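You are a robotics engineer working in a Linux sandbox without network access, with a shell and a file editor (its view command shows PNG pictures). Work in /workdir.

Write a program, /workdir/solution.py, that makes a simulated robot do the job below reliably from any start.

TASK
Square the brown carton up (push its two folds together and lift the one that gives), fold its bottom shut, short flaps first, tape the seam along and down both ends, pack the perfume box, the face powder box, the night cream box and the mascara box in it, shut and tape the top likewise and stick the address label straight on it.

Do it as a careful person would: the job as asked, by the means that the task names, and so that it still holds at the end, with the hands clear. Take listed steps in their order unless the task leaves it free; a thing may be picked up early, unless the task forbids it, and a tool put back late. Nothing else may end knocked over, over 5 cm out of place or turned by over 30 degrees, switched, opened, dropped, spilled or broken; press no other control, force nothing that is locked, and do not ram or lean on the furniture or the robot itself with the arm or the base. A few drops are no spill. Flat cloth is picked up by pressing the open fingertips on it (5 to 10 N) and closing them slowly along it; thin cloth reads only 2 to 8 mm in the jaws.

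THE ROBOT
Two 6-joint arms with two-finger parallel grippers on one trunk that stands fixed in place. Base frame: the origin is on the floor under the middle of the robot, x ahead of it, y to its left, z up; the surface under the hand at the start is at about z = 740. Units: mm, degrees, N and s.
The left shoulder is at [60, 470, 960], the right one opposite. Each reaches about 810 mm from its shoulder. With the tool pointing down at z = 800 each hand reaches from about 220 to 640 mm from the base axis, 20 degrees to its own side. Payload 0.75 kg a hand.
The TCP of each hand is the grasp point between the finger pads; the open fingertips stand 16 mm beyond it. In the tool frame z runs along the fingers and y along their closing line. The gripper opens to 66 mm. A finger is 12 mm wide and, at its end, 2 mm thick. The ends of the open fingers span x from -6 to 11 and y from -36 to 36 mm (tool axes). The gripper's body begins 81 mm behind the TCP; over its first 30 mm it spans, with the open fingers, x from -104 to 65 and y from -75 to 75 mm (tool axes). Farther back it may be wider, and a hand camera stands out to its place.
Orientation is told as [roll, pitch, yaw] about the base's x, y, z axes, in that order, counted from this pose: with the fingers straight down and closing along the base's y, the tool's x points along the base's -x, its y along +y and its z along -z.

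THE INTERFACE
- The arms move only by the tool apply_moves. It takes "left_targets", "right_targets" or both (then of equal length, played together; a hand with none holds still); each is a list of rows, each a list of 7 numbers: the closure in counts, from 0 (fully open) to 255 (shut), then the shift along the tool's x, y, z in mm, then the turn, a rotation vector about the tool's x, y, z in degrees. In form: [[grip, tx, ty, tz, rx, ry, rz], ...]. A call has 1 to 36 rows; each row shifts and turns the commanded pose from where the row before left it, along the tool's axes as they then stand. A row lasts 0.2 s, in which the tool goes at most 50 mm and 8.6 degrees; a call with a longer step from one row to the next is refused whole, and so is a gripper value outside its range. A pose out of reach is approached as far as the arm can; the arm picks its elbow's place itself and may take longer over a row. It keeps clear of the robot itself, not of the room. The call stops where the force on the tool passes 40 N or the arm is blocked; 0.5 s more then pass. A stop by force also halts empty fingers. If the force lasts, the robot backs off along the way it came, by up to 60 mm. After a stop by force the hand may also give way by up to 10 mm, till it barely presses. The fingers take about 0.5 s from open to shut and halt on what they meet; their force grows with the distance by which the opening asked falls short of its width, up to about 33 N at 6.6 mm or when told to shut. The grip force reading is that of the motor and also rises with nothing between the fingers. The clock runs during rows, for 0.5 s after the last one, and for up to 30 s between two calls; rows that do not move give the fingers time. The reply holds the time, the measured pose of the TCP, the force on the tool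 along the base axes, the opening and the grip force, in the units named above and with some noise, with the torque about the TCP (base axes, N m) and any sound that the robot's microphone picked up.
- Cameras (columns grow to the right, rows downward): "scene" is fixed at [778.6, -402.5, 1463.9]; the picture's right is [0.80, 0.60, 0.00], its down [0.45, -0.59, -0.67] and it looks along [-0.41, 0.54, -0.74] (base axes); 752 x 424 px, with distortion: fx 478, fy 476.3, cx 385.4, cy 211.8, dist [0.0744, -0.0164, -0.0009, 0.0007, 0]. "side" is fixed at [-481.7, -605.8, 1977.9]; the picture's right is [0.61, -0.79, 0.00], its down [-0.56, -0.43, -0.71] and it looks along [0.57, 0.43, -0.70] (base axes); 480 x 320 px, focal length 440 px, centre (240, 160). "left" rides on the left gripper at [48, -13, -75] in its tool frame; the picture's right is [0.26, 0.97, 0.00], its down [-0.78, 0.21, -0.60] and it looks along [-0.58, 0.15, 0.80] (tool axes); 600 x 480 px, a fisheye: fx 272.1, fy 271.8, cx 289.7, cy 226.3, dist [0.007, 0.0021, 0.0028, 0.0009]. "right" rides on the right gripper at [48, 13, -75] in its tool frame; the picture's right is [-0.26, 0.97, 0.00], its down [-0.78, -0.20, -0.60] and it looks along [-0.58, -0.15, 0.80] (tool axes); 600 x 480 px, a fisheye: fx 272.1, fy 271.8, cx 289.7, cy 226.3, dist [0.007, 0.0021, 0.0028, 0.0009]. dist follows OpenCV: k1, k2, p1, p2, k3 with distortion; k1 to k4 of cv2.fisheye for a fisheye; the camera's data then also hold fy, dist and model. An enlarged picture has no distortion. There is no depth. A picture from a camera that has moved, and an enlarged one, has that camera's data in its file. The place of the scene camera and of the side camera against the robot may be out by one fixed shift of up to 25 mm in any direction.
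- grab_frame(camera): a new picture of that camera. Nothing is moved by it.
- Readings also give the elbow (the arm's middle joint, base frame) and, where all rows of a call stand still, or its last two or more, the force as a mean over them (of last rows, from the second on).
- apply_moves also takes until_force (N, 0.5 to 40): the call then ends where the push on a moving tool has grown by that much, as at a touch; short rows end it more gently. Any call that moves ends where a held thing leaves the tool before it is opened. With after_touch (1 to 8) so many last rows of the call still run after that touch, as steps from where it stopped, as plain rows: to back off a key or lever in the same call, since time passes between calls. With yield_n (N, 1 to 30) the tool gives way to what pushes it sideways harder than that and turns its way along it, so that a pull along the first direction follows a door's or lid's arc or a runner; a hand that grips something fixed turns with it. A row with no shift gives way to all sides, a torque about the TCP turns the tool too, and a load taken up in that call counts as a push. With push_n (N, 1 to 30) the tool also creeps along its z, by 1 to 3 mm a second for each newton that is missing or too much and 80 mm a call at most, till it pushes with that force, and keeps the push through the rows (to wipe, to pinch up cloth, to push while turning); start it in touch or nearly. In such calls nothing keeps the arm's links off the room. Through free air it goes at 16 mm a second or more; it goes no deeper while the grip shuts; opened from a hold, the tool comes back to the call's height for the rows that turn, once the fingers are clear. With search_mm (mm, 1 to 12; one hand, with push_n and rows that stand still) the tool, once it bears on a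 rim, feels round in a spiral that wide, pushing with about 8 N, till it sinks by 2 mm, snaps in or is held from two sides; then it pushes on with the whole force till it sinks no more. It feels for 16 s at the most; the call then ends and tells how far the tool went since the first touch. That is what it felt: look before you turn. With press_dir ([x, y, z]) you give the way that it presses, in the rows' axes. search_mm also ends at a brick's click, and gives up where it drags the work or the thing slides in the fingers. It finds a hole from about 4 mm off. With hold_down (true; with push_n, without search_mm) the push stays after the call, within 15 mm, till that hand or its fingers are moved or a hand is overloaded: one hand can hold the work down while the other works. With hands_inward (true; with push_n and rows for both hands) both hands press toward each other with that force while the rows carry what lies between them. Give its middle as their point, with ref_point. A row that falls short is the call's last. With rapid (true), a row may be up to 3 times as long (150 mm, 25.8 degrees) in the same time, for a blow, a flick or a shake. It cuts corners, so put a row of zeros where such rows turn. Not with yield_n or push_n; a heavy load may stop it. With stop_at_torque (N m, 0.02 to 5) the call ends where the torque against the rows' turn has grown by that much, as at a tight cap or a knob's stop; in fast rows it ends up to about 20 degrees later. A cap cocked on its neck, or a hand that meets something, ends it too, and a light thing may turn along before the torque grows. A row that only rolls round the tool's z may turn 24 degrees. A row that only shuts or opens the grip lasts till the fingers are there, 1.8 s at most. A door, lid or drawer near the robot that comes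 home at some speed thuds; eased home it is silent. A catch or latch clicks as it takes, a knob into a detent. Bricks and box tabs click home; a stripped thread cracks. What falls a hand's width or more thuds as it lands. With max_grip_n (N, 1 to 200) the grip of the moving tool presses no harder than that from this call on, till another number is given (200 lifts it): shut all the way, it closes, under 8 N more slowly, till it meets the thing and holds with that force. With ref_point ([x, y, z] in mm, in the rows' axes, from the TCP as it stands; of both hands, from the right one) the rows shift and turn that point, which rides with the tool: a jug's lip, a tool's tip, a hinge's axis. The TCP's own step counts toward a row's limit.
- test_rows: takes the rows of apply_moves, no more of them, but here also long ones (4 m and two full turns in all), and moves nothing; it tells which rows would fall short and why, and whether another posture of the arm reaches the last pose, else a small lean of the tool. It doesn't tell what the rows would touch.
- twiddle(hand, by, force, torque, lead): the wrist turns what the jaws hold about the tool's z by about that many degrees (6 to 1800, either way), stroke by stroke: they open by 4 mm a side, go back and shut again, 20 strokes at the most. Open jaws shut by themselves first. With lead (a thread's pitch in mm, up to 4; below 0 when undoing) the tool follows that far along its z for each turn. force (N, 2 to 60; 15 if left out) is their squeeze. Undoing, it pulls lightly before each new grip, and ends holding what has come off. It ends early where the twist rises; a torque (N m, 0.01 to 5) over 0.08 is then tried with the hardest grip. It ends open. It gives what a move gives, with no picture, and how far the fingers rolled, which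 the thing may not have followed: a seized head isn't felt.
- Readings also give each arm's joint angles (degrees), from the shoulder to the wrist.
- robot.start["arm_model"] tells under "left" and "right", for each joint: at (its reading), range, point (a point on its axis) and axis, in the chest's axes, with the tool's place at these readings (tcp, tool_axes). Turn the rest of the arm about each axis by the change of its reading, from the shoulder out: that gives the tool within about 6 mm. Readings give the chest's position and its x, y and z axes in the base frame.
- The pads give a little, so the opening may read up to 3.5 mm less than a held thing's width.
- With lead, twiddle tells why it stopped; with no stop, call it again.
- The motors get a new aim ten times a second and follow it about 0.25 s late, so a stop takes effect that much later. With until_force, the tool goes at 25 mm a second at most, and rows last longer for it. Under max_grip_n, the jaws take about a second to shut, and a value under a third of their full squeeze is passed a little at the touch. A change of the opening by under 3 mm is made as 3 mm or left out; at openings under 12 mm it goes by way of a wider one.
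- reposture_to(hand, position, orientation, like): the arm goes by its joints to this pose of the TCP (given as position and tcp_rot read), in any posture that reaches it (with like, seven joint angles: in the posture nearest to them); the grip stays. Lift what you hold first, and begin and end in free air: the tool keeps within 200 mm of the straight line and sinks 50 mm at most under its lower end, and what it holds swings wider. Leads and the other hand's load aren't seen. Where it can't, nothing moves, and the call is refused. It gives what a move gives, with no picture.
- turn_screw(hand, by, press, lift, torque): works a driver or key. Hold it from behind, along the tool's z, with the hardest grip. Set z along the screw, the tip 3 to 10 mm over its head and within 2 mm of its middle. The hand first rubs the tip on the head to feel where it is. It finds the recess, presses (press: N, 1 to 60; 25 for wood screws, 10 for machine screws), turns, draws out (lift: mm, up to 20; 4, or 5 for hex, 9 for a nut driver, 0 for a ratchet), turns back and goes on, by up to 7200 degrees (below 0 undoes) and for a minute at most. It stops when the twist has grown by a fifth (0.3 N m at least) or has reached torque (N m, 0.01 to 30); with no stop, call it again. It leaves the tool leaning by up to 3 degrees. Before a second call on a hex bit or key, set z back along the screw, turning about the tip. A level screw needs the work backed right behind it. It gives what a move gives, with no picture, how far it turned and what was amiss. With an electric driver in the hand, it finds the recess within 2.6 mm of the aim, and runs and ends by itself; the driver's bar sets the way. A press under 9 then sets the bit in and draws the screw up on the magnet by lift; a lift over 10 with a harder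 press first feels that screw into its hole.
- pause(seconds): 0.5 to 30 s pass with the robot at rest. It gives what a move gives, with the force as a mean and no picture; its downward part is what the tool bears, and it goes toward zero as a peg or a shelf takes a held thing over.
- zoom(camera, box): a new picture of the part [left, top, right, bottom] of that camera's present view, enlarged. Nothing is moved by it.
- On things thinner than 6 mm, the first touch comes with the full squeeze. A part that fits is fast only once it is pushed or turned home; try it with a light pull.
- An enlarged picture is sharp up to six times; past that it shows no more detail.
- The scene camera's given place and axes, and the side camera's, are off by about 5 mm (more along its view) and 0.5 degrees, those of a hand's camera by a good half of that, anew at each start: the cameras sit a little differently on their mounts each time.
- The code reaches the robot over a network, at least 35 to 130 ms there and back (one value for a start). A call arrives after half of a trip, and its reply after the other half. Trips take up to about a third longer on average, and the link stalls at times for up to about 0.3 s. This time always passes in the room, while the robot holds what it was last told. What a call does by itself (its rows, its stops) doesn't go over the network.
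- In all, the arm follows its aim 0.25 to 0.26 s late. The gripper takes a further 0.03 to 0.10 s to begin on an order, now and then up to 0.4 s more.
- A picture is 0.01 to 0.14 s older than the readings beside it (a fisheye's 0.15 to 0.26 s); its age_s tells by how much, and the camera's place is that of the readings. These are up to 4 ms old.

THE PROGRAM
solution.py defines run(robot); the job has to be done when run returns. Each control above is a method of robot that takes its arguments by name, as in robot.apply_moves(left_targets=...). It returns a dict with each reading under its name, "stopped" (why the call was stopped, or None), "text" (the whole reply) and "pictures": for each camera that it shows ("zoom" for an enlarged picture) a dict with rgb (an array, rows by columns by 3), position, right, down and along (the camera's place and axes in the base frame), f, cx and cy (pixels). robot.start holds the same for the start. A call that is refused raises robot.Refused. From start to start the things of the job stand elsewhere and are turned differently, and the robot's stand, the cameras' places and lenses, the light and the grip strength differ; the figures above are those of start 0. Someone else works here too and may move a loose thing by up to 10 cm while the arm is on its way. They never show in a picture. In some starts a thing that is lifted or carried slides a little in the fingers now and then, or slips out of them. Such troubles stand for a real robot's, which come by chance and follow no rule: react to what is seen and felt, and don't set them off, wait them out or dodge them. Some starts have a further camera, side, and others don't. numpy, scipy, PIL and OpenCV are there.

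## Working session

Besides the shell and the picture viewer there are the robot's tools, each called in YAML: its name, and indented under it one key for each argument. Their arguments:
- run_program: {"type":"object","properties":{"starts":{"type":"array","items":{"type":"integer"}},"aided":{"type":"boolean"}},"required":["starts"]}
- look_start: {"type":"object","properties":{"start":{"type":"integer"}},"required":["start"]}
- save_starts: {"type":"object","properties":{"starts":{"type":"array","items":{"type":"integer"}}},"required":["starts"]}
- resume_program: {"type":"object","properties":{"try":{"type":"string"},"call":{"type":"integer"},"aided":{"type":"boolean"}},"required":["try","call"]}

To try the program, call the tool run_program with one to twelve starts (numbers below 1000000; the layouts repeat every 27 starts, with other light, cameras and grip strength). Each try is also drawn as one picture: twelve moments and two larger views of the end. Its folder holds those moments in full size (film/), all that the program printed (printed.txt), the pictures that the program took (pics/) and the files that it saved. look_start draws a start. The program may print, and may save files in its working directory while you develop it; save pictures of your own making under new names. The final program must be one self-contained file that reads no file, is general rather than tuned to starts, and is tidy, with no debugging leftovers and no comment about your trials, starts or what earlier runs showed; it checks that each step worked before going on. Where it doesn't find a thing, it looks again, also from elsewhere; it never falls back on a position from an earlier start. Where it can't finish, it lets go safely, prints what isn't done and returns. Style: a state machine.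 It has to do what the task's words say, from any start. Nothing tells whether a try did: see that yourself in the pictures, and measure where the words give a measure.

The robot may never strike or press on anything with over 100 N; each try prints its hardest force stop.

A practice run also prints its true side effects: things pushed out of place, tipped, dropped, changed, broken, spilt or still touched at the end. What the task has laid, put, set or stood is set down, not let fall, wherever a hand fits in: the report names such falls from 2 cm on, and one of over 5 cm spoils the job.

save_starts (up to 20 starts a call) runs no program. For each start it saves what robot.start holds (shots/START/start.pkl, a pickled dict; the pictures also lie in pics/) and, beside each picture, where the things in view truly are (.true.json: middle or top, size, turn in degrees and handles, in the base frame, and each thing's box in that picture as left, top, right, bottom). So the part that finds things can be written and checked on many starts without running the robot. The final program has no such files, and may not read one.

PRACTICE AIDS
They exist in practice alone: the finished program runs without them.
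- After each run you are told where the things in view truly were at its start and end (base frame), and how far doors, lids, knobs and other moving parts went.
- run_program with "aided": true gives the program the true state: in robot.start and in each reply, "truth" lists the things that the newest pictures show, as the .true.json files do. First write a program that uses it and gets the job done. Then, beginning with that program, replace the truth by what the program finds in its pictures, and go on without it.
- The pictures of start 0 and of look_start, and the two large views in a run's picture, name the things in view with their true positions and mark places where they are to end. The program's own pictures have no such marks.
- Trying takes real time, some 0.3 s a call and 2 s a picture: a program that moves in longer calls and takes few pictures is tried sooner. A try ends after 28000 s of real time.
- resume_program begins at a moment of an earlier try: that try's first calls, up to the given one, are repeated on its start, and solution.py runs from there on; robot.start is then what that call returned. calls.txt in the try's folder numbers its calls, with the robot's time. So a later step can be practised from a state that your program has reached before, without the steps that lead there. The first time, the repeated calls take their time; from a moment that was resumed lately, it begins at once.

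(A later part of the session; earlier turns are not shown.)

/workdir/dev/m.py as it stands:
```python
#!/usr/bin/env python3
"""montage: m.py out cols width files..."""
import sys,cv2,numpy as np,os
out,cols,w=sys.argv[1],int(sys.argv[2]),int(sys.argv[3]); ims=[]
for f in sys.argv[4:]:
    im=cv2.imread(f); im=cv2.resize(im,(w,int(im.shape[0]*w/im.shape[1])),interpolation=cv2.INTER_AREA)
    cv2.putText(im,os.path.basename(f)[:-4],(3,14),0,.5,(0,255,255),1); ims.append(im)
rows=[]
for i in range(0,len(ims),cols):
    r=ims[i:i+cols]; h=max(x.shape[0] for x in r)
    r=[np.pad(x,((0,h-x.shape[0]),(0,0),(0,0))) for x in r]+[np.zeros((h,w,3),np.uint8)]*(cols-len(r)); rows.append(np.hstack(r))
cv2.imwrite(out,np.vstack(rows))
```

```bash
cd /workdir
cat > dev/core.py <<'E'
import numpy as np
import cv2
from scipy.optimize import least_squares
from scipy.spatial.transform import Rotation

TABLE = 740.0
EX, EY, EZ = np.eye(3)
TOOL_DOWN = np.diag([-1.0, 1.0, -1.0])


class Trouble(Exception):
    """A step did not work."""


# ---------------------------------------------------------------- geometry

def vec(*a):
    return np.array(a if len(a) > 1 else a[0], float)


def unit(v):
    v = vec(v)
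    return v / np.linalg.norm(v)


def cross(a, b):
    return np.array([a[1] * b[2] - a[2] * b[1], a[2] * b[0] - a[0] * b[2], a[0] * b[1] - a[1] * b[0]])


def rot(v):
    """Rotation matrix of a rotation vector in degrees."""
    return cv2.Rodrigues(np.radians(vec(v)))[0]


def rotvec(R):
    return Rotation.from_matrix(R).as_rotvec(degrees=True)


def tool_axes(z, x=None, y=None):
    """Tool orientation from the fingers' direction and a rough x or y axis."""
    z = unit(z)
    if x is None:
        x = cross(vec(y), z)
    x = unit(vec(x) - z * (vec(x) @ z))
    return np.stack([x, cross(z, x), z], 1)


def sind(a):
    return np.sin(np.radians(a))


def cosd(a):
    return np.cos(np.radians(a))


def wrap(a, period=360.0):
    return (a + period / 2) % period - period / 2


class Pose:
    """A place and an orientation."""

    def __init__(self, p=(0, 0, 0), R=None):
        self.p = vec(p)
        self.R = np.eye(3) if R is None else R

    def __matmul__(self, o):
        if isinstance(o, Pose):
            return Pose(self.p + self.R @ o.p, self.R @ o.R)
        return vec(o) @ self.R.T + self.p

    def inv(self):
        return Pose(-self.R.T @ self.p, self.R.T)

    def shifted(self, d):
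        return Pose(self.p + vec(d), self.R)

    def back(self, d):
        return Pose(self.p - d * self.R[:, 2], self.R)

    def turned(self, v, about):
        Q = rot(v)
        return Pose(vec(about) + Q @ (self.p - vec(about)), Q @ self.R)

    def toward(self, o, t):
        return Pose(self.p + t * (o.p - self.p), rot(t * rotvec(o.R @ self.R.T)) @ self.R)

    def gap(self, o):
        return np.linalg.norm(o.p - self.p), np.linalg.norm(rotvec(o.R @ self.R.T))


# ---------------------------------------------------------------- arms

class Arm:
    """One arm: kinematics, its joints' give and friction, and where it was last told to be."""

    JOINTS = [0, 1, 3, 4, 5, 6]
    GIVE = vec(0.07, 0.135, 0.12, 0.55, 0.35, 0.6)       # degrees per N m
    FRICTION = vec(0.1, 0.7, 0.39, 0.14, 0.17, 0.17)     # degrees of lag

    def __init__(self, name, start):
        m, chest = start["arm_model"][name], vec(start["chest position"])
        self.name, self.side = name, 1 if name == "left" else -1
        self.at = vec(m["at"])[self.JOINTS]
        self.limits = vec(m["range"])[self.JOINTS]
        self.points = vec(m["point"])[self.JOINTS] + chest
        self.axes = np.array([unit(m["axis"][i]) for i in self.JOINTS])
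        u, _, vt = np.linalg.svd(vec(m["tool_axes"]).T)
        self.home = Pose(vec(m["tcp"]) + chest, u @ vt)
        self.offset = np.zeros(6)
        self.load = (0.0, np.zeros(3))
        self.grip = 0
        self.lag = np.zeros(6)
        self.trim = np.zeros(6)
        self.read(start)
        self.aim = self.reading
        self.q_aim = self.q.copy()

    def chain(self, q):
        R, t, points, axes = np.eye(3), np.zeros(3), np.empty((6, 3)), np.empty((6, 3))
        turn = self.axes * np.radians(q - self.at)[:, None]
        for i in range(6):
            points[i], axes[i] = R @ self.points[i] + t, R @ self.axes[i]
            R = R @ cv2.Rodrigues(turn[i])[0]
            t = points[i] - R @ self.points[i]
        return Pose(R @ self.home.p + t, R @ self.home.R), points, axes

    def fk(self, q):
        return self.chain(q)[0]

    def ik(self, goal, q, rounds=40):
        """Joint angles for a pose, from a first guess, and by how much they miss it."""
        q = vec(q)
        for _ in range(rounds):
            pose, points, axes = self.chain(q)
            e = np.concatenate([goal.p - pose.p, 200 * np.radians(rotvec(goal.R @ pose.R.T))])
            if e @ e < 0.002:
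                break
            J = np.vstack([np.cross(axes, pose.p - points).T, 200 * axes.T])
            d = np.degrees(J.T @ np.linalg.solve(J @ J.T + 30 * np.eye(6), e))
            q = np.clip(q + d * min(1, 20 / np.abs(d).max()), *self.limits.T)
        return q, np.linalg.norm(e)

    def read(self, reply):
        n = self.name
        turn = Rotation.from_euler("xyz", reply[n + "_tcp_rot"], degrees=True).as_matrix()
        self.reading = Pose(reply[n + "_position"], turn @ TOOL_DOWN)
        self.q = self.ik(self.reading, vec(reply[n + "_joint angles"])[self.JOINTS], 3)[0]
        self.width = reply[n + "_width"]
        self.force = vec(reply.get(n + "_mean force", reply[n + "_contact_force"]))
        self.moment = vec(reply[n + "_moment"])

    @property
    def pose(self):
        """Where the tool truly is."""
        return self.fk(self.q + self.offset)

    def sag(self, q, push=None):
        """How far the joints give under the arm's weight, its load and a push of the tool."""
        pose, P, axes = self.chain(q)
        weights = [(0.4 * P[1] + 0.6 * P[2], 0.8, 2), (0.4 * P[2] + 0.6 * P[3], 0.33, 3),
                   (0.4 * P[3] + 0.6 * P[4], 0.42, 4), (P[5], 0.12, 5), (pose.back(110).p, 0.7, 6),
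                   (pose @ self.load[1], self.load[0], 6)]
        forces = [(at, -9.81 * kg * EZ, n) for at, kg, n in weights]
        if push is not None:
            forces.append((pose @ push[1], -vec(push[0]), 6))
        torque = np.zeros(6)
        for at, f, n in forces:
            torque[:n] += np.sum(axes[:n] * np.cross(at - P[:n], f), 1) / 1000
        return self.GIVE * torque

    def rows(self, poses, grips, pushes):
        """Rows that take the true tool through these poses; notes the new aim."""
        q, rows = self.q + self.offset, []
        for goal, grip, push in zip(poses, grips, pushes):
            q_new, miss = self.ik(goal, q)
            if miss > 6:
                raise Trouble("the %s arm does not reach %s" % (self.name, goal.p.round()))
            self.lag = np.clip(self.lag + (q_new - q) / 0.12, -1, 1)
            q = q_new
            self.q_aim = q - self.offset - self.sag(q, push) + self.FRICTION * self.lag + self.trim
            aim = self.fk(self.q_aim)
            step = self.aim.inv() @ aim
            shift, turn = step.p, rotvec(step.R)
            scale = min(1, 49.5 / max(np.linalg.norm(shift), 1e-6), 8.5 / max(np.linalg.norm(turn), 1e-6))
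            self.aim = self.aim @ Pose(shift * scale, rot(turn * scale))
            self.grip = self.grip if grip is None else grip
            rows.append([int(self.grip)] + (np.r_[shift, turn] * scale).tolist())
        return rows

    def guess_aim(self):
        """After a stop, work out the aim from the force that the motors report."""
        pose, P, axes = self.chain(self.q)
        torque = np.sum(axes * (np.cross(pose.p - P, self.force) / 1000 + self.moment), 1)
        self.q_aim = self.q - self.sag(self.q) - self.GIVE * torque
        self.aim = self.fk(self.q_aim)


def sample(start, ways, step, turn=6.0):
    """Poses along straight legs through the ways, at most so far apart."""
    out = []
    for way in ways:
        mm, deg = start.gap(way)
        n = max(1, int(np.ceil(max(mm / step, deg / turn))))
        out += [start.toward(way, (i + 1) / n) for i in range(n)]
        start = way
    return out


class Rig:
    """Both arms, moved in true coordinates."""

    def __init__(self, robot):
        self.robot = robot
        self.left, self.right = Arm("left", robot.start), Arm("right", robot.start)
        self.arms = (self.left, self.right)
        self.reply = robot.start

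    def note(self, reply):
        self.reply = reply
        for arm in self.arms:
            arm.read(reply)
        return reply

    def play(self, tracks, grips=None, pushes=None, **options):
        """Play lists of poses, one pose a row, on one or both arms. Returns why it stopped, or None."""
        n = max(len(t) for t in tracks.values())

        def padded(items):
            items = items if isinstance(items, list) else [items]
            return items + items[-1:] * (n - len(items))

        rows = {arm: arm.rows(padded(track), padded((grips or {}).get(arm)), padded((pushes or {}).get(arm)))
                for arm, track in tracks.items()}
        for i in range(0, n, 36):
            targets = {arm.name + "_targets": r[i:i + 36] for arm, r in rows.items()}
            stopped = self.note(self.robot.apply_moves(**targets, **options))["stopped"]
            if stopped:
                self.note(self.robot.pause(seconds=0.6))
                for arm in tracks:
                    arm.guess_aim()
                return stopped
        return None

    def move(self, arm, *ways, step=30.0, turn=6.0, grip=None, push=None, **options):
        return self.play({arm: sample(arm.pose, ways, step, turn)}, {arm: grip}, {arm: push}, **options)

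    def move_both(self, left, right, step=30.0, turn=6.0, **options):
        return self.play({self.left: sample(self.left.pose, left, step, turn),
                          self.right: sample(self.right.pose, right, step, turn)}, **options)

    def set_grip(self, arm, grip, **options):
        arm.grip = grip
        self.note(self.robot.apply_moves(**{arm.name + "_targets": [[int(grip), 0, 0, 0, 0, 0, 0]]}, **options))
E
cat > dev/dbg.py <<'E'

# ---- dev only
import pickle, time, os
np.set_printoptions(precision=1,suppress=True,linewidth=200)
Pose.__repr__=lambda s:'%s z%s y%s'%(s.p.round(1),(s.R[:,2]*100).round(),(s.R[:,1]*100).round())
OFF={1:([0.82,-0.13,-0.14,-1.1,-0.61,5.31],[-0.81,0.28,-0.55,1.49,1.48,-5.46])}
def mkrig(robot,s=1):
    g=Rig(robot); g.left.offset,g.right.offset=map(vec,OFF[s])
    if robot.start['time_s']>0:
        g.note(robot.pause(seconds=.8))
        for a in g.arms: a.guess_aim(); a.grip=0 if a.width>62 else 255
    return g
def show(g,tag='',arms=None):
    print(tag,'t',g.reply['time_s'],g.reply['stopped'] or '',[l for l in g.reply['text'].split('\n') if 'sound' in l or 'heard' in l] or '')
    for a in arms or g.arms: print('   ',a.name[0],a.pose,'F',a.force,'w',a.width,'q',a.q.round())
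def truth(g,cam='scene',box=None,show=True):
    r=g.robot.zoom(camera=cam,box=box) if box else g.robot.grab_frame(camera=cam)
    T={t['name'].replace('brown carton','c'):t for t in r.get('truth',[])}
    if show: print('    T',' | '.join('%s %s'%(n[2:].replace(' flap','').replace('bottom','B').replace('top','T'),t['now']) for n,t in T.items() if 'now' in t),*[(T[k].get('centre',T[k].get('top')),T[k]['yaw'],T[k].get('tilt')) for k in('c','c inside') if k in T])
    return T
E
cat > dev/mk.sh <<'E'
#!/bin/bash
# mk.sh < experiment : builds solution.py from the parts plus stdin
cd /workdir; cat dev/core.py $(ls dev/p_*.py 2>/dev/null) dev/dbg.py - > solution.py; python3 -m py_compile solution.py
E
chmod +x dev/mk.sh; dev/mk.sh <<'E'
def run(robot):
    g=mkrig(robot); L,R=g.arms
    box=[170,110,470,330]
    def tl(y,z,t): return Pose((395,y,z),tool_axes((0,-sind(t),-cosd(t)),y=(1,0,0)))
    def tr(y,z,t): return Pose((395,y,z),tool_axes((0,sind(t),-cosd(t)),y=(-1,0,0)))
    # fingertips 16 beyond the TCP
    l0=tl(225,760,0); r0=tr(-155,760,10)
    g.move_both([l0.shifted((0,0,120))],[r0.shifted((0,0,120))]); show(g,'above'); print(l0,r0)
    g.move_both([l0.shifted((0,0,15))],[r0.shifted((0,0,15))],step=15); show(g,'low')
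    g.move_both([l0],[r0],step=5); show(g,'down')
    truth(g,'scene',box); truth(g,'left'); truth(g,'right')
    for i in range(1,6):
        g.move_both([l0.shifted((0,-4*i,0))],[r0.shifted((0,4*i,0))],step=5); show(g,'in %d'%i)
    truth(g,'scene',box)
    l1=l0.shifted((0,-20,0)); r1=r0.shifted((0,20,0))
    for a in range(10,61,10):
        g.move_both([l1],[r1.shifted((0,140*(1-cosd(a)),140*sind(a)))],step=8); show(g,'a %d'%a); truth(g,'scene',box)
E
```

```text
(no output)
```

run_program:
  starts: [1]
  aided: true

```text
start 1: the program ran to its end; ended at 21 s after 24 calls; force stops 0; side effects: pc carton left is still touched; picture: runs/007_start1/film.png
truly, at the start (base frame, mm): perfume box middle [323.0, 280.0, 757.0], turned 13.0 degrees; brown carton inside top [355.0, 105.0, 813.0], turned -90.0 degrees; face powder box middle [459.0, -317.0, 752.0], turned -10.0 degrees; night cream box middle [473.0, 291.0, 758.0], turned 164.0 degrees; mascara box middle [359.0, -225.0, 751.0], turned 175.0 degrees; address label middle [513.0, -240.0, 815.0], turned -90.0 degrees; brown carton left bottom flap middle [318.0, 135.0, 748.0], turned to 0.0 degrees (shut 90.0, open 0.0); brown carton front bottom flap middle [314.0, 105.0, 742.0], turned to 0.0 degrees (shut 90.0, open 0.0); brown carton left wall middle [395.0, 135.0, 748.0], turned to 2.0 degrees (shut 90.0, open 0.0); brown carton back bottom flap middle [314.0, -35.0, 751.0], turned to 0.0 degrees (shut 90.0, open 0.0); brown carton right bottom flap middle [318.0, -65.0, 744.0], turned to -0.0 degrees (shut 90.0, open 0.0); brown carton left top flap middle [472.0, 135.0, 748.0], turned to 0.0 degrees (shut 90.0, open 0.0); brown carton front top flap middle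 [476.0, 105.0, 742.0], turned to 0.0 degrees (shut 90.0, open 0.0); brown carton back wall middle [395.0, -35.0, 751.0], turned to 178.0 degrees (shut 90.0, open 0.0); brown carton right wall middle [395.0, -65.0, 744.0], turned to 2.0 degrees (shut 90.0, open 0.0); brown carton back top flap middle [476.0, -35.0, 751.0], turned to 0.0 degrees (shut 90.0, open 0.0)
truly, at the end (base frame, mm): brown carton middle [395.0, 105.0, 742.0], turned -90.0 degrees; perfume box middle [323.0, 280.0, 757.0], turned 13.0 degrees; brown carton inside top [355.0, 105.0, 813.0], turned -90.0 degrees; face powder box middle [459.0, -317.0, 752.0], turned -10.0 degrees; night cream box middle [473.0, 291.0, 758.0], turned 164.0 degrees; mascara box middle [359.0, -225.0, 751.0], turned 175.0 degrees; address label middle [513.0, -240.0, 815.0], turned -90.0 degrees; brown carton left wall middle [395.0, 135.0, 748.0], turned to 2.0 degrees (shut 90.0, open 0.0); brown carton left top flap middle [472.0, 135.0, 748.0], turned to 0.0 degrees (shut 90.0, open 0.0); brown carton left bottom flap middle [317.0, 135.0, 748.0], turned to 0.0 degrees (shut 90.0, open 0.0); brown carton front top flap middle [476.0, 105.0, 742.0], turned to -0.0 degrees (shut 90.0, open 0.0); brown carton front bottom flap middle [314.0, 105.0, 742.0], turned to 0.0 degrees (shut 90.0, open 0.0); brown carton back wall middle [395.0, -35.0, 751.0], turned to 178.0 degrees (shut 90.0, open 0.0); brown carton right wall middle [395.0, -65.0, 744.0], turned to 2.0 degrees (shut 90.0, open 0.0); brown carton back top flap middle [476.0, -35.0, 751.0], turned to 0.0 degrees (shut 90.0, open 0.0); brown carton right top flap middle [473.0, -65.0, 744.0], turned to -0.0 degrees (shut 90.0, open 0.0)
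truly, parts that move: brown carton left bottom flap turns from 90 (shut) to 0 (open) degrees: 0 at the start, 0 to 0 on the way, 0 at the end; brown carton front bottom flap turns from 90 (shut) to 0 (open) degrees: 0 at the start, 0 to 0 on the way, 0 at the end; brown carton left wall turns from 90 (shut) to 0 (open) degrees: 2 at the start, 2 to 2 on the way, 2 at the end; brown carton back bottom flap turns from 90 (shut) to 0 (open) degrees: 0 at the start, 0 to 0 on the way, 0 at the end; brown carton right bottom flap turns from 90 (shut) to 0 (open) degrees: -0 at the start, -0 to -0 on the way, -0 at the end; brown carton left top flap turns from 90 (shut) to 0 (open) degrees: 0 at the start, 0 to 0 on the way, 0 at the end; brown carton front top flap turns from 90 (shut) to 0 (open) degrees: 0 at the start, 0 to 0 on the way, -0 at the end; brown carton back wall turns from 90 (shut) to 0 (open) degrees: 178 at the start, 178 to 178 on the way, 178 at the end
ght T -0.0 | right B -0.0 | front T 0.0 | back T 0.0 ([395.0, 105.0, 742.0], -90.0, 0) ([355.0, 105.0, 813.0], -90.0, None)
a 20 t 15.7  
    l [396.4 201.2 766.1] z[   1.   -1. -100.] y[100.  -1.   1.] F [-0.5  0.4  1.1] w 66.1 q [ 38.  34. 101.   1.  45. -58.]
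    r [ 398.1 -123.6  813.5] z[  1.  19. -98.] y[-100.    1.   -1.] F [-0.5  0.7 -3.4] w 66.1 q [ 43.  32.  93.   9.  46. -48.]
    T left wall 2.0 | right wall 2.0 | left T 0.0 | left B 0.0 | back wall 178.0 | right T -0.0 | right B -0.0 | front T 0.0 | front B 0.0 ([395.0, 105.0, 742.0], -90.0, 0) ([355.0, 105.0, 813.0], -90.0, None)
a 30 t 17.0  
    l [396.3 201.8 765.4] z[   1.   -1. -100.] y[100.  -0.   1.] F [-2.4  1.2  2.1] w 66.1 q [ 38.  34. 101.   1.  45. -57.]
    r [ 397.1 -112.6  836.5] z[  0.  19. -98.] y[-100.    0.   -0.] F [-0.1 -0.4 -3.3] w 66.1 q [ 44.  31.  90.   9.  50. -47.]
    T left wall 2.0 | left T 0.0 | left B 0.0 | right wall 2.0 | back wall 178.0 | front T -0.0 | front B 0.0 | right T -0.0 | right B -0.0 ([395.0, 105.0, 742.0], -90.0, 0) ([355.0, 105.0, 813.0], -90.0, None)
a 40 t 18.4  
    l [396.3 201.8 765.4] z[   1.   -1. -100.] y[100.  -0.   1.] F [-2.6  1.4  1.1] w 66.1 q [ 38.  34. 101.   1.  45. -57.]
    r [397.4 -99.7 854.7] z[  0.  19. -98.] y[-100.    0.   -0.] F [-1.2 -2.5 -1.7] w 66.1 q [ 45.  31.  86.   8.  54. -44.]
    T left wall 2.0 | left T 0.0 | left B 0.0 | right wall 2.0 | back wall 178.0 | front T -0.0 | front B 0.0 | right T -0.0 | right B -0.0 ([395.0, 105.0, 742.0], -90.0, 0) ([355.0, 105.0, 813.0], -90.0, None)
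a 50 t 19.7  
    l [396.3 201.9 765.4] z[   1.   -1. -100.] y[100.  -0.   1.] F [-2.7  1.2  0.5] w 66.1 q [ 38.  34. 101.   1.  45. -57.]
    r [397.4 -82.2 875.9] z[  1.  19. -98.] y[-100.    0.   -1.] F [-4.6 -5.   0.3] w 66.1 q [ 47.  31.  82.   7.  58. -42.]
    T left wall 2.0 | left T 0.0 | left B 0.0 | front T -0.0 | front B 0.0 | right wall 2.0 | back wall 178.0 | right T -0.0 | back T 0.0 ([395.0, 105.0, 742.0], -90.0, 0) ([355.0, 105.0, 813.0], -90.0, None)
a 60 t 21.0  
    l [396.3 201.9 765.4] z[   1.   -1. -100.] y[100.  -0.   1.] F [-2.3  1.7  1.2] w 66.1 q [ 38.  34. 101.   1.  45. -57.]
    r [397.8 -63.  890.7] z[  1.  19. -98.] y[-100.    1.   -1.] F [-4.4 -4.7 -0.3] w 66.1 q [ 49.  33.  76.   6.  62. -40.]
    T left wall 2.0 | left T 0.0 | left B 0.0 | front T -0.0 | front B 0.0 | back wall 178.0 | right wall 2.0 | back T 0.0 | right T -0.0 ([395.0, 105.0, 742.0], -90.0, 0) ([355.0, 105.0, 813.0], -90.0, None)
```

```bash
cd /workdir; head -32 runs/007_start1/printed.txt | cut -c1-170; dev/m.py v/a.png 3 500 $(ls runs/007_start1/pics/*.png | sed -n 5,7p)
```

```text
above t 3.8  
    l [396.2 221.  886.8] z[   1.   -1. -100.] y[100.   0.   1.] F [ 0.9 -1.7  1.9] w 66.1 q [ 36.  18. 100.   1.  62. -59.]
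    r [ 396.2 -152.2  887.4] z[  1.  19. -98.] y[-100.    0.   -1.] F [-0.4  0.6  1.8] w 66.1 q [ 41.  22.  95.   8.  55. -49.]
[395. 225. 760.] z[   0.   -0. -100.] y[100.  -0.   0.] [ 395. -155.  760.] z[  0.  17. -98.] y[-100.    0.    0.]
low t 6.0  
    l [398.2 221.5 782. ] z[   1.   -1. -100.] y[100.  -0.   1.] F [ 0.9 -0.6  1.1] w 66.1 q [ 35.  30. 104.   1.  46. -60.]
    r [ 398.6 -151.1  782.5] z[  1.  19. -98.] y[-100.    1.   -1.] F [0.8 0.6 1.7] w 66.1 q [ 41.  33.  99.  11.  40. -53.]
down t 7.8  
    l [397.6 221.7 766.5] z[   1.   -1. -100.] y[100.   0.   1.] F [-0.3  1.4  1.6] w 66.1 q [ 35.  32. 105.   1.  43. -59.]
    r [ 397.8 -151.   767.3] z[  1.  19. -98.] y[-100.    1.   -1.] F [-1.8 -1.7  1.5] w 66.1 q [ 41.  35.  99.  11.  38. -54.]
    T right wall 2.0 | left wall 2.0 | right T -0.0 | left T 0.0 | back wall 178.0 | left B 0.0 | right B -0.0 | back T 0.0 | front T 0.0 | back B 0.0 ([355.0, 105.0, 813
    T right wall 2.0 | left wall 2.0 | right T -0.0 | left T 0.0 | back wall 178.0 | left B 0.0 | right B -0.0 | back T 0.0 | front T 0.0 ([395.0, 105.0, 742.0], -90.0, 0
    T right wall 2.0 | left wall 2.0 | right T -0.0 | left T 0.0 | back wall 178.0 | left B 0.0 | right B -0.0 | back T 0.0 | front T 0.0 ([395.0, 105.0, 742.0], -90.0, 0
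in 1 t 9.1  
    l [399.  216.4 767. ] z[   1.   -2. -100.] y[100.  -0.   1.] F [-3.3  2.8  0.9] w 66.1 q [ 36.  32. 104.   2.  44. -59.]
    r [ 397.1 -147.3  767.9] z[  1.  19. -98.] y[-100.    1.   -1.] F [-2.8 -2.7  1.7] w 66.1 q [ 41.  35.  99.  11.  38. -53.]
in 2 t 10.2  
    l [398.9 212.3 767.2] z[   1.   -1. -100.] y[100.   0.   1.] F [-4.4  2.9  1.1] w 66.1 q [ 36.  33. 103.   1.  44. -58.]
    r [ 398.5 -142.5  767.8] z[  0.  19. -98.] y[-100.    0.   -0.] F [-2.8 -2.5  0.8] w 66.1 q [ 42.  36.  97.  11.  39. -53.]
in 3 t 11.2  
    l [397.1 209.1 766.8] z[   1.   -1. -100.] y[100.   0.   1.] F [-3.6  3.1  2.3] w 66.1 q [ 37.  33. 103.   1.  44. -58.]
    r [ 396.8 -140.4  766.4] z[  0.  19. -98.] y[-100.    0.   -0.] F [-1.7 -3.5  2.3] w 66.1 q [ 42.  36.  97.  11.  39. -52.]
in 4 t 12.2  
    l [398.1 204.9 767.8] z[   2.   -2. -100.] y[100.   0.   2.] F [-1.9  0.2  1.7] w 66.1 q [ 37.  33. 102.   1.  44. -57.]
    r [ 398.8 -134.   768.1] z[  1.  19. -98.] y[-100.    1.   -1.] F [-3.6 -3.9  1.6] w 66.1 q [ 42.  36.  96.  11.  39. -51.]
in 5 t 13.2  
    l [398.2 201.4 767.7] z[   1.   -1. -100.] y[100.   0.   1.] F [-2.4  1.8  1.3] w 66.1 q [ 38.  33. 101.   1.  45. -57.]
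    r [ 398.4 -130.3  769. ] z[  1.  19. -98.] y[-100.    0.   -1.] F [-2.4 -1.5  1.8] w 66.1 q [ 43.  37.  95.  10.  40. -51.]
    T left wall 2.0 | right wall 2.0 | back wall 178.0 | right T -0.0 | left T 0.0 | left B 0.0 | right B -0.0 | back T 0.0 | front T 0.0 ([395.0, 105.0, 742.0], -90.0, 0
a 10 t 14.3  
    l [398.  200.8 767.2] z[   1.   -1. -100.] y[100.   0.   1.] F [ 0.4 -0.2  1.3] w 66.1 q [ 38.  33. 101.   1.  45. -57.]
    r [ 398.7 -129.2  790.7] z[  1.  19. -98.] y[-100.    0.   -1.] F [ 1.   0.5 -3.5] w 66.1 q [ 43.  34.  95.  10.  43. -50.]
```

View /workdir/v/a.png

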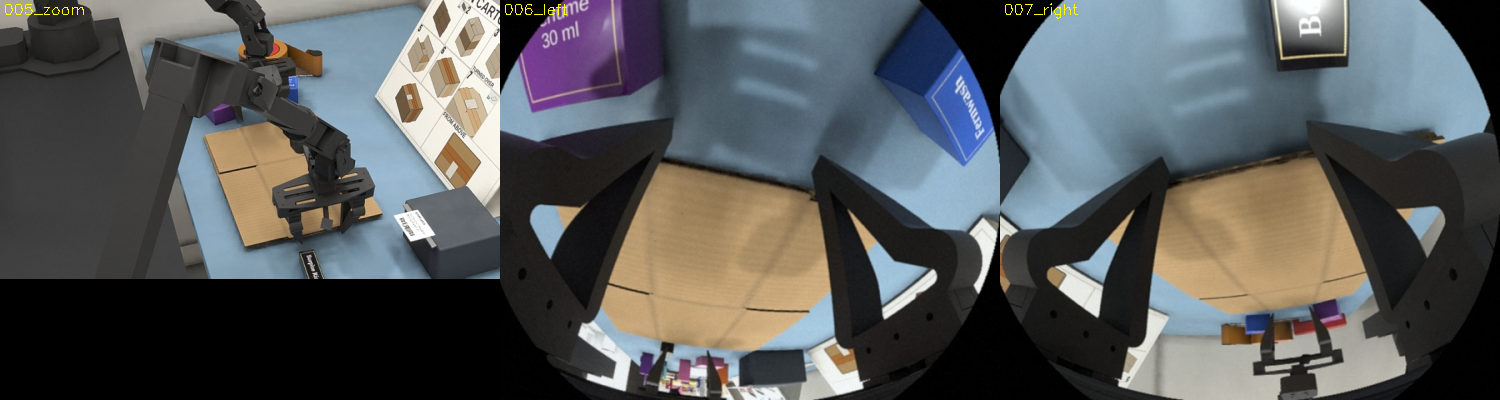

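```bash
cd /workdir; python3 - <<'E'
s=open('dev/core.py').read()
s=s.replace('''        self.read(start)
        self.aim = self.reading
        self.q_aim = self.q.copy()
''','''        self.read(start)
        self.guess_aim()
        self.q_goal = self.q + self.offset
''')
s=s.replace('''            rows.append([int(self.grip)] + (np.r_[shift, turn] * scale).tolist())
        return rows
''','''            rows.append([int(self.grip)] + (np.r_[shift, turn] * scale).tolist())
        self.q_goal = q
        return rows

    def learn(self, gain=0.7):
        """After a move through free air, take what is left of the miss into the trim."""
        self.trim += gain * np.clip(self.q_goal - self.offset - self.q, -1.5, 1.5)
''')
s=s.replace('''        q, rows = self.q + self.offset, []
''','''        q, rows = self.q_goal, []
''')
s=s.replace('''        self.aim = self.fk(self.q_aim)


def sample''','''        self.aim = self.fk(self.q_aim)
        self.q_goal, self.lag = self.q + self.offset, np.zeros(6)

    @property
    def goal(self):
        """Where the tool was last sent."""
        return self.fk(self.q_goal)


def sample''')
s=s.replace("def play(self, tracks, grips=None, pushes=None, **options):","def play(self, tracks, grips=None, pushes=None, free=False, **options):")
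s=s.replace('''                return stopped
        return None
''','''                return stopped
        if free:
            for arm in tracks:
                arm.learn()
        return None
''')
s=s.replace("sample(arm.pose,","sample(arm.goal,").replace("sample(self.left.pose,","sample(self.left.goal,").replace("sample(self.right.pose,","sample(self.right.goal,")
open('dev/core.py','w').write(s)
s=open('dev/dbg.py').read()
s=s.replace("""    if robot.start['time_s']>0:
        g.note(robot.pause(seconds=.8))
        for a in g.arms: a.guess_aim(); a.grip=0 if a.width>62 else 255""","""    g.note(robot.pause(seconds=.8))
    for a in g.arms: a.guess_aim(); a.grip=0 if a.width>62 else 255""")
s=s.replace("""print('   ',a.name[0],a.pose,'F',a.force,'w',a.width,'q',a.q.round())""","""print('   ',a.name[0],a.pose,'e',a.pose.p-a.goal.p,'F',a.force,'w',a.width)""")
open('dev/dbg.py','w').write(s)
E
dev/mk.sh <<'E'
def run(robot):
    g=mkrig(robot); L,R=g.arms
    box=[170,110,470,330]
    def tl(y,z,t): return Pose((395,y,z),tool_axes((0,-sind(t),-cosd(t)),y=(1,0,0)))
    def tr(y,z,t): return Pose((395,y,z),tool_axes((0,sind(t),-cosd(t)),y=(-1,0,0)))
    l0=tl(225,759,0); r0=tr(-155,759,10)
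    g.move_both([l0.shifted((0,0,120))],[r0.shifted((0,0,120))],free=True); show(g,'above')
    g.move_both([l0.shifted((0,0,15))],[r0.shifted((0,0,15))],step=15,free=True); show(g,'low')
    g.move_both([l0],[r0],step=5); show(g,'down')
    for i in range(2,6):
        g.move_both([l0.shifted((0,-4*i,0))],[r0.shifted((0,4*i,0))],step=5)
    show(g,'in %d'%i); truth(g,'scene',box)
    l1=l0.shifted((0,-20,0)); r1=r0.shifted((0,20,0))
    for a in range(10,61,10):
        g.move_both([l1],[r1.shifted((0,140*(1-cosd(a)),140*sind(a)))],step=8); show(g,'a %d'%a); truth(g,'scene',box)
    print('-'*1500)
E
```

```text
(no output)
```

run_program:
  starts: [1]
  aided: true

```text
start 1: the program ran to its end; ended at 21 s after 21 calls; force stops 0; side effects: pc carton right is still touched; pc carton left is still touched; picture: runs/008_start1/film.png
truly, at the start (base frame, mm): perfume box middle [323.0, 280.0, 757.0], turned 13.0 degrees; brown carton inside top [355.0, 105.0, 813.0], turned -90.0 degrees; face powder box middle [459.0, -317.0, 752.0], turned -10.0 degrees; night cream box middle [473.0, 291.0, 758.0], turned 164.0 degrees; mascara box middle [359.0, -225.0, 751.0], turned 175.0 degrees; address label middle [513.0, -240.0, 815.0], turned -90.0 degrees; brown carton left bottom flap middle [318.0, 135.0, 748.0], turned to 0.0 degrees (shut 90.0, open 0.0); brown carton front bottom flap middle [314.0, 105.0, 742.0], turned to 0.0 degrees (shut 90.0, open 0.0); brown carton left wall middle [395.0, 135.0, 748.0], turned to 2.0 degrees (shut 90.0, open 0.0); brown carton back bottom flap middle [314.0, -35.0, 751.0], turned to 0.0 degrees (shut 90.0, open 0.0); brown carton right bottom flap middle [318.0, -65.0, 744.0], turned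 to -0.0 degrees (shut 90.0, open 0.0); brown carton left top flap middle [472.0, 135.0, 748.0], turned to 0.0 degrees (shut 90.0, open 0.0); brown carton front top flap middle [476.0, 105.0, 742.0], turned to 0.0 degrees (shut 90.0, open 0.0); brown carton back wall middle [395.0, -35.0, 751.0], turned to 178.0 degrees (shut 90.0, open 0.0); brown carton right wall middle [395.0, -65.0, 744.0], turned to 2.0 degrees (shut 90.0, open 0.0); brown carton back top flap middle [476.0, -35.0, 751.0], turned to 0.0 degrees (shut 90.0, open 0.0)
truly, at the end (base frame, mm): perfume box middle [323.0, 280.0, 757.0], turned 13.0 degrees; brown carton inside top [370.0, 152.0, 844.0], turned -87.0 degrees; face powder box middle [459.0, -317.0, 752.0], turned -10.0 degrees; night cream box middle [473.0, 291.0, 758.0], turned 164.0 degrees; mascara box middle [359.0, -225.0, 751.0], turned 175.0 degrees; address label middle [513.0, -240.0, 815.0], turned -90.0 degrees; brown carton left wall middle [409.0, 159.0, 772.0], turned to 2.0 degrees (shut 90.0, open 0.0); brown carton right wall middle [419.0, -29.0, 840.0], turned to 2.0 degrees (shut 90.0, open 0.0); brown carton left bottom flap middle [332.0, 155.0, 772.0], turned to 0.0 degrees (shut 90.0, open 0.0); brown carton left top flap middle [487.0, 163.0, 772.0], turned to 0.0 degrees (shut 90.0, open 0.0); brown carton back wall middle [417.0, 1.0, 835.0], turned to 178.0 degrees (shut 90.0, open 0.0); brown carton right top flap middle [496.0, -25.0, 840.0], turned to -0.0 degrees (shut 90.0, open 0.0); brown carton right bottom flap middle [342.0, -33.0, 840.0], turned to -0.0 degrees (shut 90.0, open 0.0); brown carton front bottom flap middle [330.0, 125.0, 777.0], turned to 0.0 degrees (shut 90.0, open 0.0);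 brown carton front top flap middle [492.0, 133.0, 777.0], turned to 0.0 degrees (shut 90.0, open 0.0); brown carton back top flap middle [499.0, 5.0, 835.0], turned to 0.0 degrees (shut 90.0, open 0.0)
truly, parts that move: brown carton left bottom flap turns from 90 (shut) to 0 (open) degrees: 0 at the start, 0 to 0 on the way, 0 at the end; brown carton front bottom flap turns from 90 (shut) to 0 (open) degrees: 0 at the start, 0 to 0 on the way, 0 at the end; brown carton left wall turns from 90 (shut) to 0 (open) degrees: 2 at the start, 2 to 2 on the way, 2 at the end; brown carton back bottom flap turns from 90 (shut) to 0 (open) degrees: 0 at the start, 0 to 0 on the way, 0 at the end; brown carton right bottom flap turns from 90 (shut) to 0 (open) degrees: -0 at the start, -0 to -0 on the way, -0 at the end; brown carton left top flap turns from 90 (shut) to 0 (open) degrees: 0 at the start, 0 to 0 on the way, 0 at the end; brown carton front top flap turns from 90 (shut) to 0 (open) degrees: 0 at the start, 0 to 0 on the way, 0 at the end; brown carton back wall turns from 90 (shut) to 0 (open) degrees: 178 at the start, 178 to 178 on the way, 178 at the end
 left T 0.0 | back wall 178.0 | right T -0.0 | right B -0.0 | front B 0.0 | front T 0.0 | back T 0.0 ([361.0, 133.0, 836.0], -89.0, None)
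a 50 t 19.6  
    l [403.9 221.3 758.5] z[  -1.    1. -100.] y[100.   4.  -1.] e [ 8.9 16.3 -0.5] F [-2.9 10.8  4.4] w 66.1
    r [ 414.2 -110.6  862.6] z[  1.  15. -99.] y[-100.   -1.   -1.] e [ 19.2 -25.6  -3.6] F [ -5.  -17.4   3.2] w 66.1
    T left wall 2.0 | right wall 2.0 | left B 0.0 | left T 0.0 | back wall 178.0 | right T -0.0 | right B -0.0 | front B 0.0 | front T 0.0 | back T 0.0 ([365.0, 143.0, 841.0], -88.0, None)
a 60 t 21.2  
    l [407.  226.9 758.1] z[  -1.    1. -100.] y[100.   6.  -1.] e [12.  21.9 -0.9] F [-2.6 13.9  5.9] w 66.1
    r [423.5 -99.9 878.2] z[  1.  14. -99.] y[-100.   -1.   -1.] e [ 28.5 -34.9  -2. ] F [ -4.9 -21.8   5.6] w 66.1
    T left wall 2.0 | right wall 2.0 | left B 0.0 | left T 0.0 | back wall 178.0 | right T -0.0 | right B -0.0 | front B 0.0 | front T 0.0 | back T 0.0 ([370.0, 152.0, 844.0], -87.0, None)
------------------------------------------------------------------------------------------------------------------------------------------------------------------------------------------------------------------------------------------------------------------------------------------------------------------------------------------------------------------------------------------------------------------------------------------------------------------------------------------------------------------------------------------------------------------------------------------------------------------------------------------------------------------------------------------------------------------------------------------------------------------------------------------------------------------------------------------------------------------------------------------------------------------------------------------------------------------------------------------------------------------------------------------------------------------------------------------------------------------------------------------------------------------------------------------------------------------------------------------------------------------------------------------------------------------------------------------------------------------------------------------------------------------------------------------------------------------------------------------------------------------------------------------------------------
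```

```bash
cd /workdir; cat > dev/last.sh <<'E'
#!/bin/bash
# last.sh [cols width]: print output of the newest run and make a montage of its pictures
cd /workdir; d=$(ls -dt runs/*/ | head -1); echo $d; grep -v '^-----' $d/printed.txt | cut -c1-${W:-200}
f=$(ls $d/pics/*.png 2>/dev/null| grep -v '/000_'); [ -n "$f" ] && dev/m.py v/a.png ${1:-4} ${2:-400} $f; tail -1 $d/calls.txt
E
chmod +x dev/last.sh; dev/last.sh
```

```text
runs/008_start1/
above t 5.2  
    l [394.9 225.1 877.4] z[   0.   -0. -100.] y[100.   0.   0.] e [-0.1  0.1 -1.6] F [ 0.1 -0.9  1.8] w 66.1
    r [ 394.1 -156.5  876.5] z[ -0.  17. -99.] y[-100.   -0.    0.] e [-0.9 -1.5 -2.5] F [ 0.4 -0.8  1.7] w 66.1
low t 7.2  
    l [394.8 225.4 774.1] z[  -1.    0. -100.] y[100.  -1.  -1.] e [-0.2  0.4  0.1] F [ 1.1 -0.5  1.3] w 66.1
    r [ 396.2 -155.5  774.8] z[  0.  17. -99.] y[-100.    1.    0.] e [ 1.2 -0.5  0.8] F [1.7 0.8 1.1] w 66.1
down t 8.6  
    l [394.7 225.8 758.7] z[  -0.    0. -100.] y[100.   0.  -0.] e [-0.3  0.7 -0.3] F [ 0.2 -0.2  1.1] w 66.1
    r [ 395.1 -155.4  758. ] z[ -0.  17. -99.] y[-100.   -0.    0.] e [ 0.1 -0.4 -1. ] F [0.5 1.3 2.6] w 66.1
in 5 t 12.1  
    l [396.1 209.5 758.3] z[  -1.    0. -100.] y[100.   1.  -1.] e [ 1.1  4.5 -0.7] F [-4.6  5.5  4.2] w 65.9
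    r [ 397.4 -140.1  757.8] z[ -0.  17. -99.] y[-100.    0.    0.] e [ 2.4 -5.1 -1.2] F [-5.  -7.7  4.1] w 66.1
    T left wall 2.0 | right wall 2.0 | back wall 178.0 | left B 0.0 | left T 0.0 | right T -0.0 | right B -0.0 | front B 0.0 | front T 0.0 | back T 0.0 ([356.0, 106.0, 814.0], -90.0, None)
a 10 t 13.6  
    l [396.4 209.5 758.4] z[  -1.    0. -100.] y[100.   1.  -1.] e [ 1.4  4.5 -0.6] F [-4.3  5.9  3.1] w 66.1
    r [ 397.1 -138.9  778.6] z[ -1.  17. -99.] y[-100.    0.    1.] e [ 2.1 -6.  -4.8] F [-0.1 -2.4 -3.5] w 66.1
    T left wall 2.0 | right wall 2.0 | left B 0.0 | back wall 178.0 | left T 0.0 | right T -0.0 | right B -0.0 | front B 0.0 | front T 0.0 | back T 0.0 ([356.0, 111.0, 819.0], -90.0, None)
a 20 t 15.1  
    l [396.5 209.7 758.4] z[  -1.    0. -100.] y[100.   2.  -1.] e [ 1.5  4.7 -0.6] F [-5.3  6.2  3. ] w 66.1
    r [ 399.5 -136.1  801.4] z[ -1.  16. -99.] y[-100.   -0.    1.] e [ 4.5 -9.5 -5.5] F [-0.9 -4.4 -3.2] w 66.1
    T left wall 2.0 | right wall 2.0 | left B 0.0 | left T 0.0 | back wall 178.0 | right T -0.0 | right B -0.0 | front B 0.0 | front T 0.0 | back T 0.0 ([356.0, 116.0, 826.0], -90.0, None)
a 30 t 16.6  
    l [398.1 212.2 758.5] z[  -1.    0. -100.] y[100.   2.  -1.] e [ 3.2  7.2 -0.5] F [-3.8  6.8  3.5] w 65.9
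    r [ 402.5 -130.1  823.2] z[ -1.  16. -99.] y[-100.   -1.    1.] e [  7.5 -13.8  -5.8] F [-0.1 -7.3 -3.6] w 66.1
    T left wall 2.0 | right wall 2.0 | left B 0.0 | left T 0.0 | back wall 178.0 | right T -0.0 | right B -0.0 | front B 0.0 | front T 0.0 | back T 0.0 ([358.0, 123.0, 831.0], -89.0, None)
a 40 t 18.1  
    l [400.6 216.1 758.3] z[  -1.    1. -100.] y[100.   3.  -1.] e [ 5.6 11.1 -0.7] F [-3.2  8.4  3.9] w 65.9
    r [ 407.3 -121.2  843.6] z[ -1.  15. -99.] y[-100.   -1.    0.] e [ 12.3 -18.9  -5.4] F [-0.7 -9.5 -1.2] w 66.1
    T left wall 2.0 | right wall 2.0 | left B 0.0 | left T 0.0 | back wall 178.0 | right T -0.0 | right B -0.0 | front B 0.0 | front T 0.0 | back T 0.0 ([361.0, 133.0, 836.0], -89.0, None)
a 50 t 19.6  
    l [403.9 221.3 758.5] z[  -1.    1. -100.] y[100.   4.  -1.] e [ 8.9 16.3 -0.5] F [-2.9 10.8  4.4] w 66.1
    r [ 414.2 -110.6  862.6] z[  1.  15. -99.] y[-100.   -1.   -1.] e [ 19.2 -25.6  -3.6] F [ -5.  -17.4   3.2] w 66.1
    T left wall 2.0 | right wall 2.0 | left B 0.0 | left T 0.0 | back wall 178.0 | right T -0.0 | right B -0.0 | front B 0.0 | front T 0.0 | back T 0.0 ([365.0, 143.0, 841.0], -88.0, None)
a 60 t 21.2  
    l [407.  226.9 758.1] z[  -1.    1. -100.] y[100.   6.  -1.] e [12.  21.9 -0.9] F [-2.6 13.9  5.9] w 66.1
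    r [423.5 -99.9 878.2] z[  1.  14. -99.] y[-100.   -1.   -1.] e [ 28.5 -34.9  -2. ] F [ -4.9 -21.8   5.6] w 66.1
    T left wall 2.0 | right wall 2.0 | left B 0.0 | left T 0.0 | back wall 178.0 | right T -0.0 | right B -0.0 | front B 0.0 | front T 0.0 | back T 0.0 ([370.0, 152.0, 844.0], -87.0, None)
21 21.3 s zoom
```

View /workdir/v/a.png

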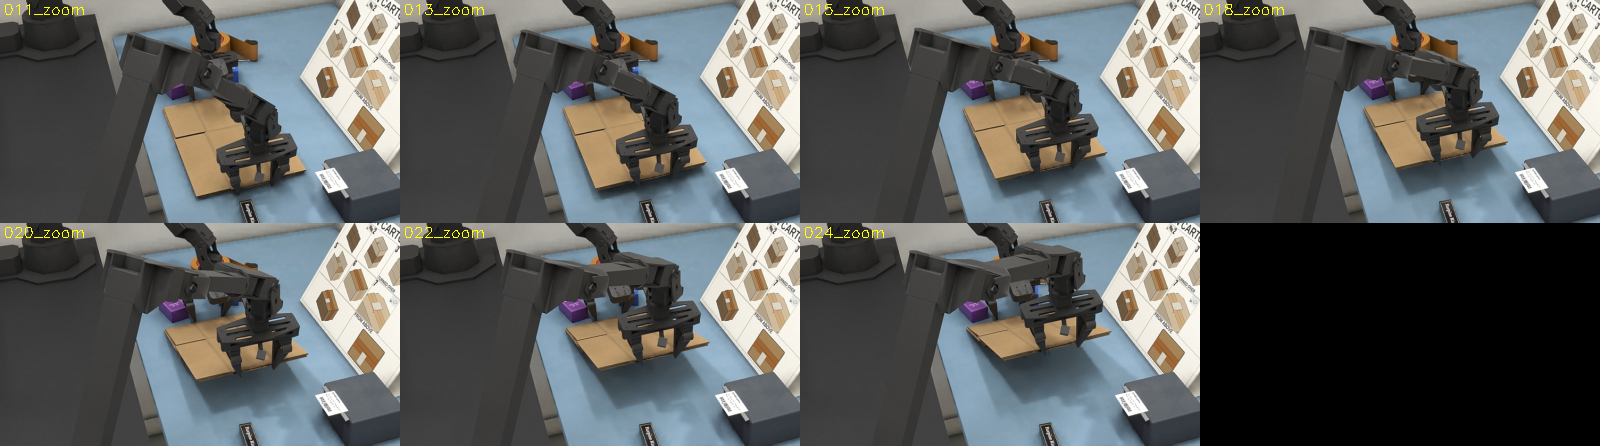

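```bash
cd /workdir; dev/mk.sh <<'E'
def run(robot):
    g=mkrig(robot); L,R=g.arms
    box=[170,110,470,330]
    def tl(y,z,t): return Pose((395,y,z),tool_axes((0,-sind(t),-cosd(t)),y=(1,0,0)))
    def tr(y,z,t): return Pose((395,y,z),tool_axes((0,sind(t),-cosd(t)),y=(-1,0,0)))
    l0=tl(225,759,0); r0=tr(-155,759,0)
    g.move_both([l0.shifted((0,0,120))],[r0.shifted((0,0,120))],free=True)
    g.move_both([l0.shifted((0,0,15))],[r0.shifted((0,0,15))],step=15,free=True)
    g.move_both([l0],[r0],step=5)
    l1=l0.shifted((0,-14,0)); r1=r0.shifted((0,14,0))
    g.move_both([l1],[r1],step=4); show(g,'touch')
    for F in (8,16,22,28,34,38):
        P={L:((0,-F,0),(0,0,12)),R:((0,F,0),(0,0,12))}
        s=g.play({L:[l1]*3,R:[r1]*3},pushes=P); g.note(robot.pause(seconds=.6)); show(g,'F %d %s'%(F,s)); truth(g,'scene',box)
        for a in g.arms:
            pose,Pt,axes=a.chain(a.q); tq=np.sum(axes*(np.cross(pose.p-Pt,a.force)/1000+a.moment),1)
            print('      dq',((a.q-a.sag(a.q)-a.q_aim+a.trim)*100).round(),'tq',(tq*100).round())
        if s: break
    print('-'*10)
E
```

```text
(no output)
```

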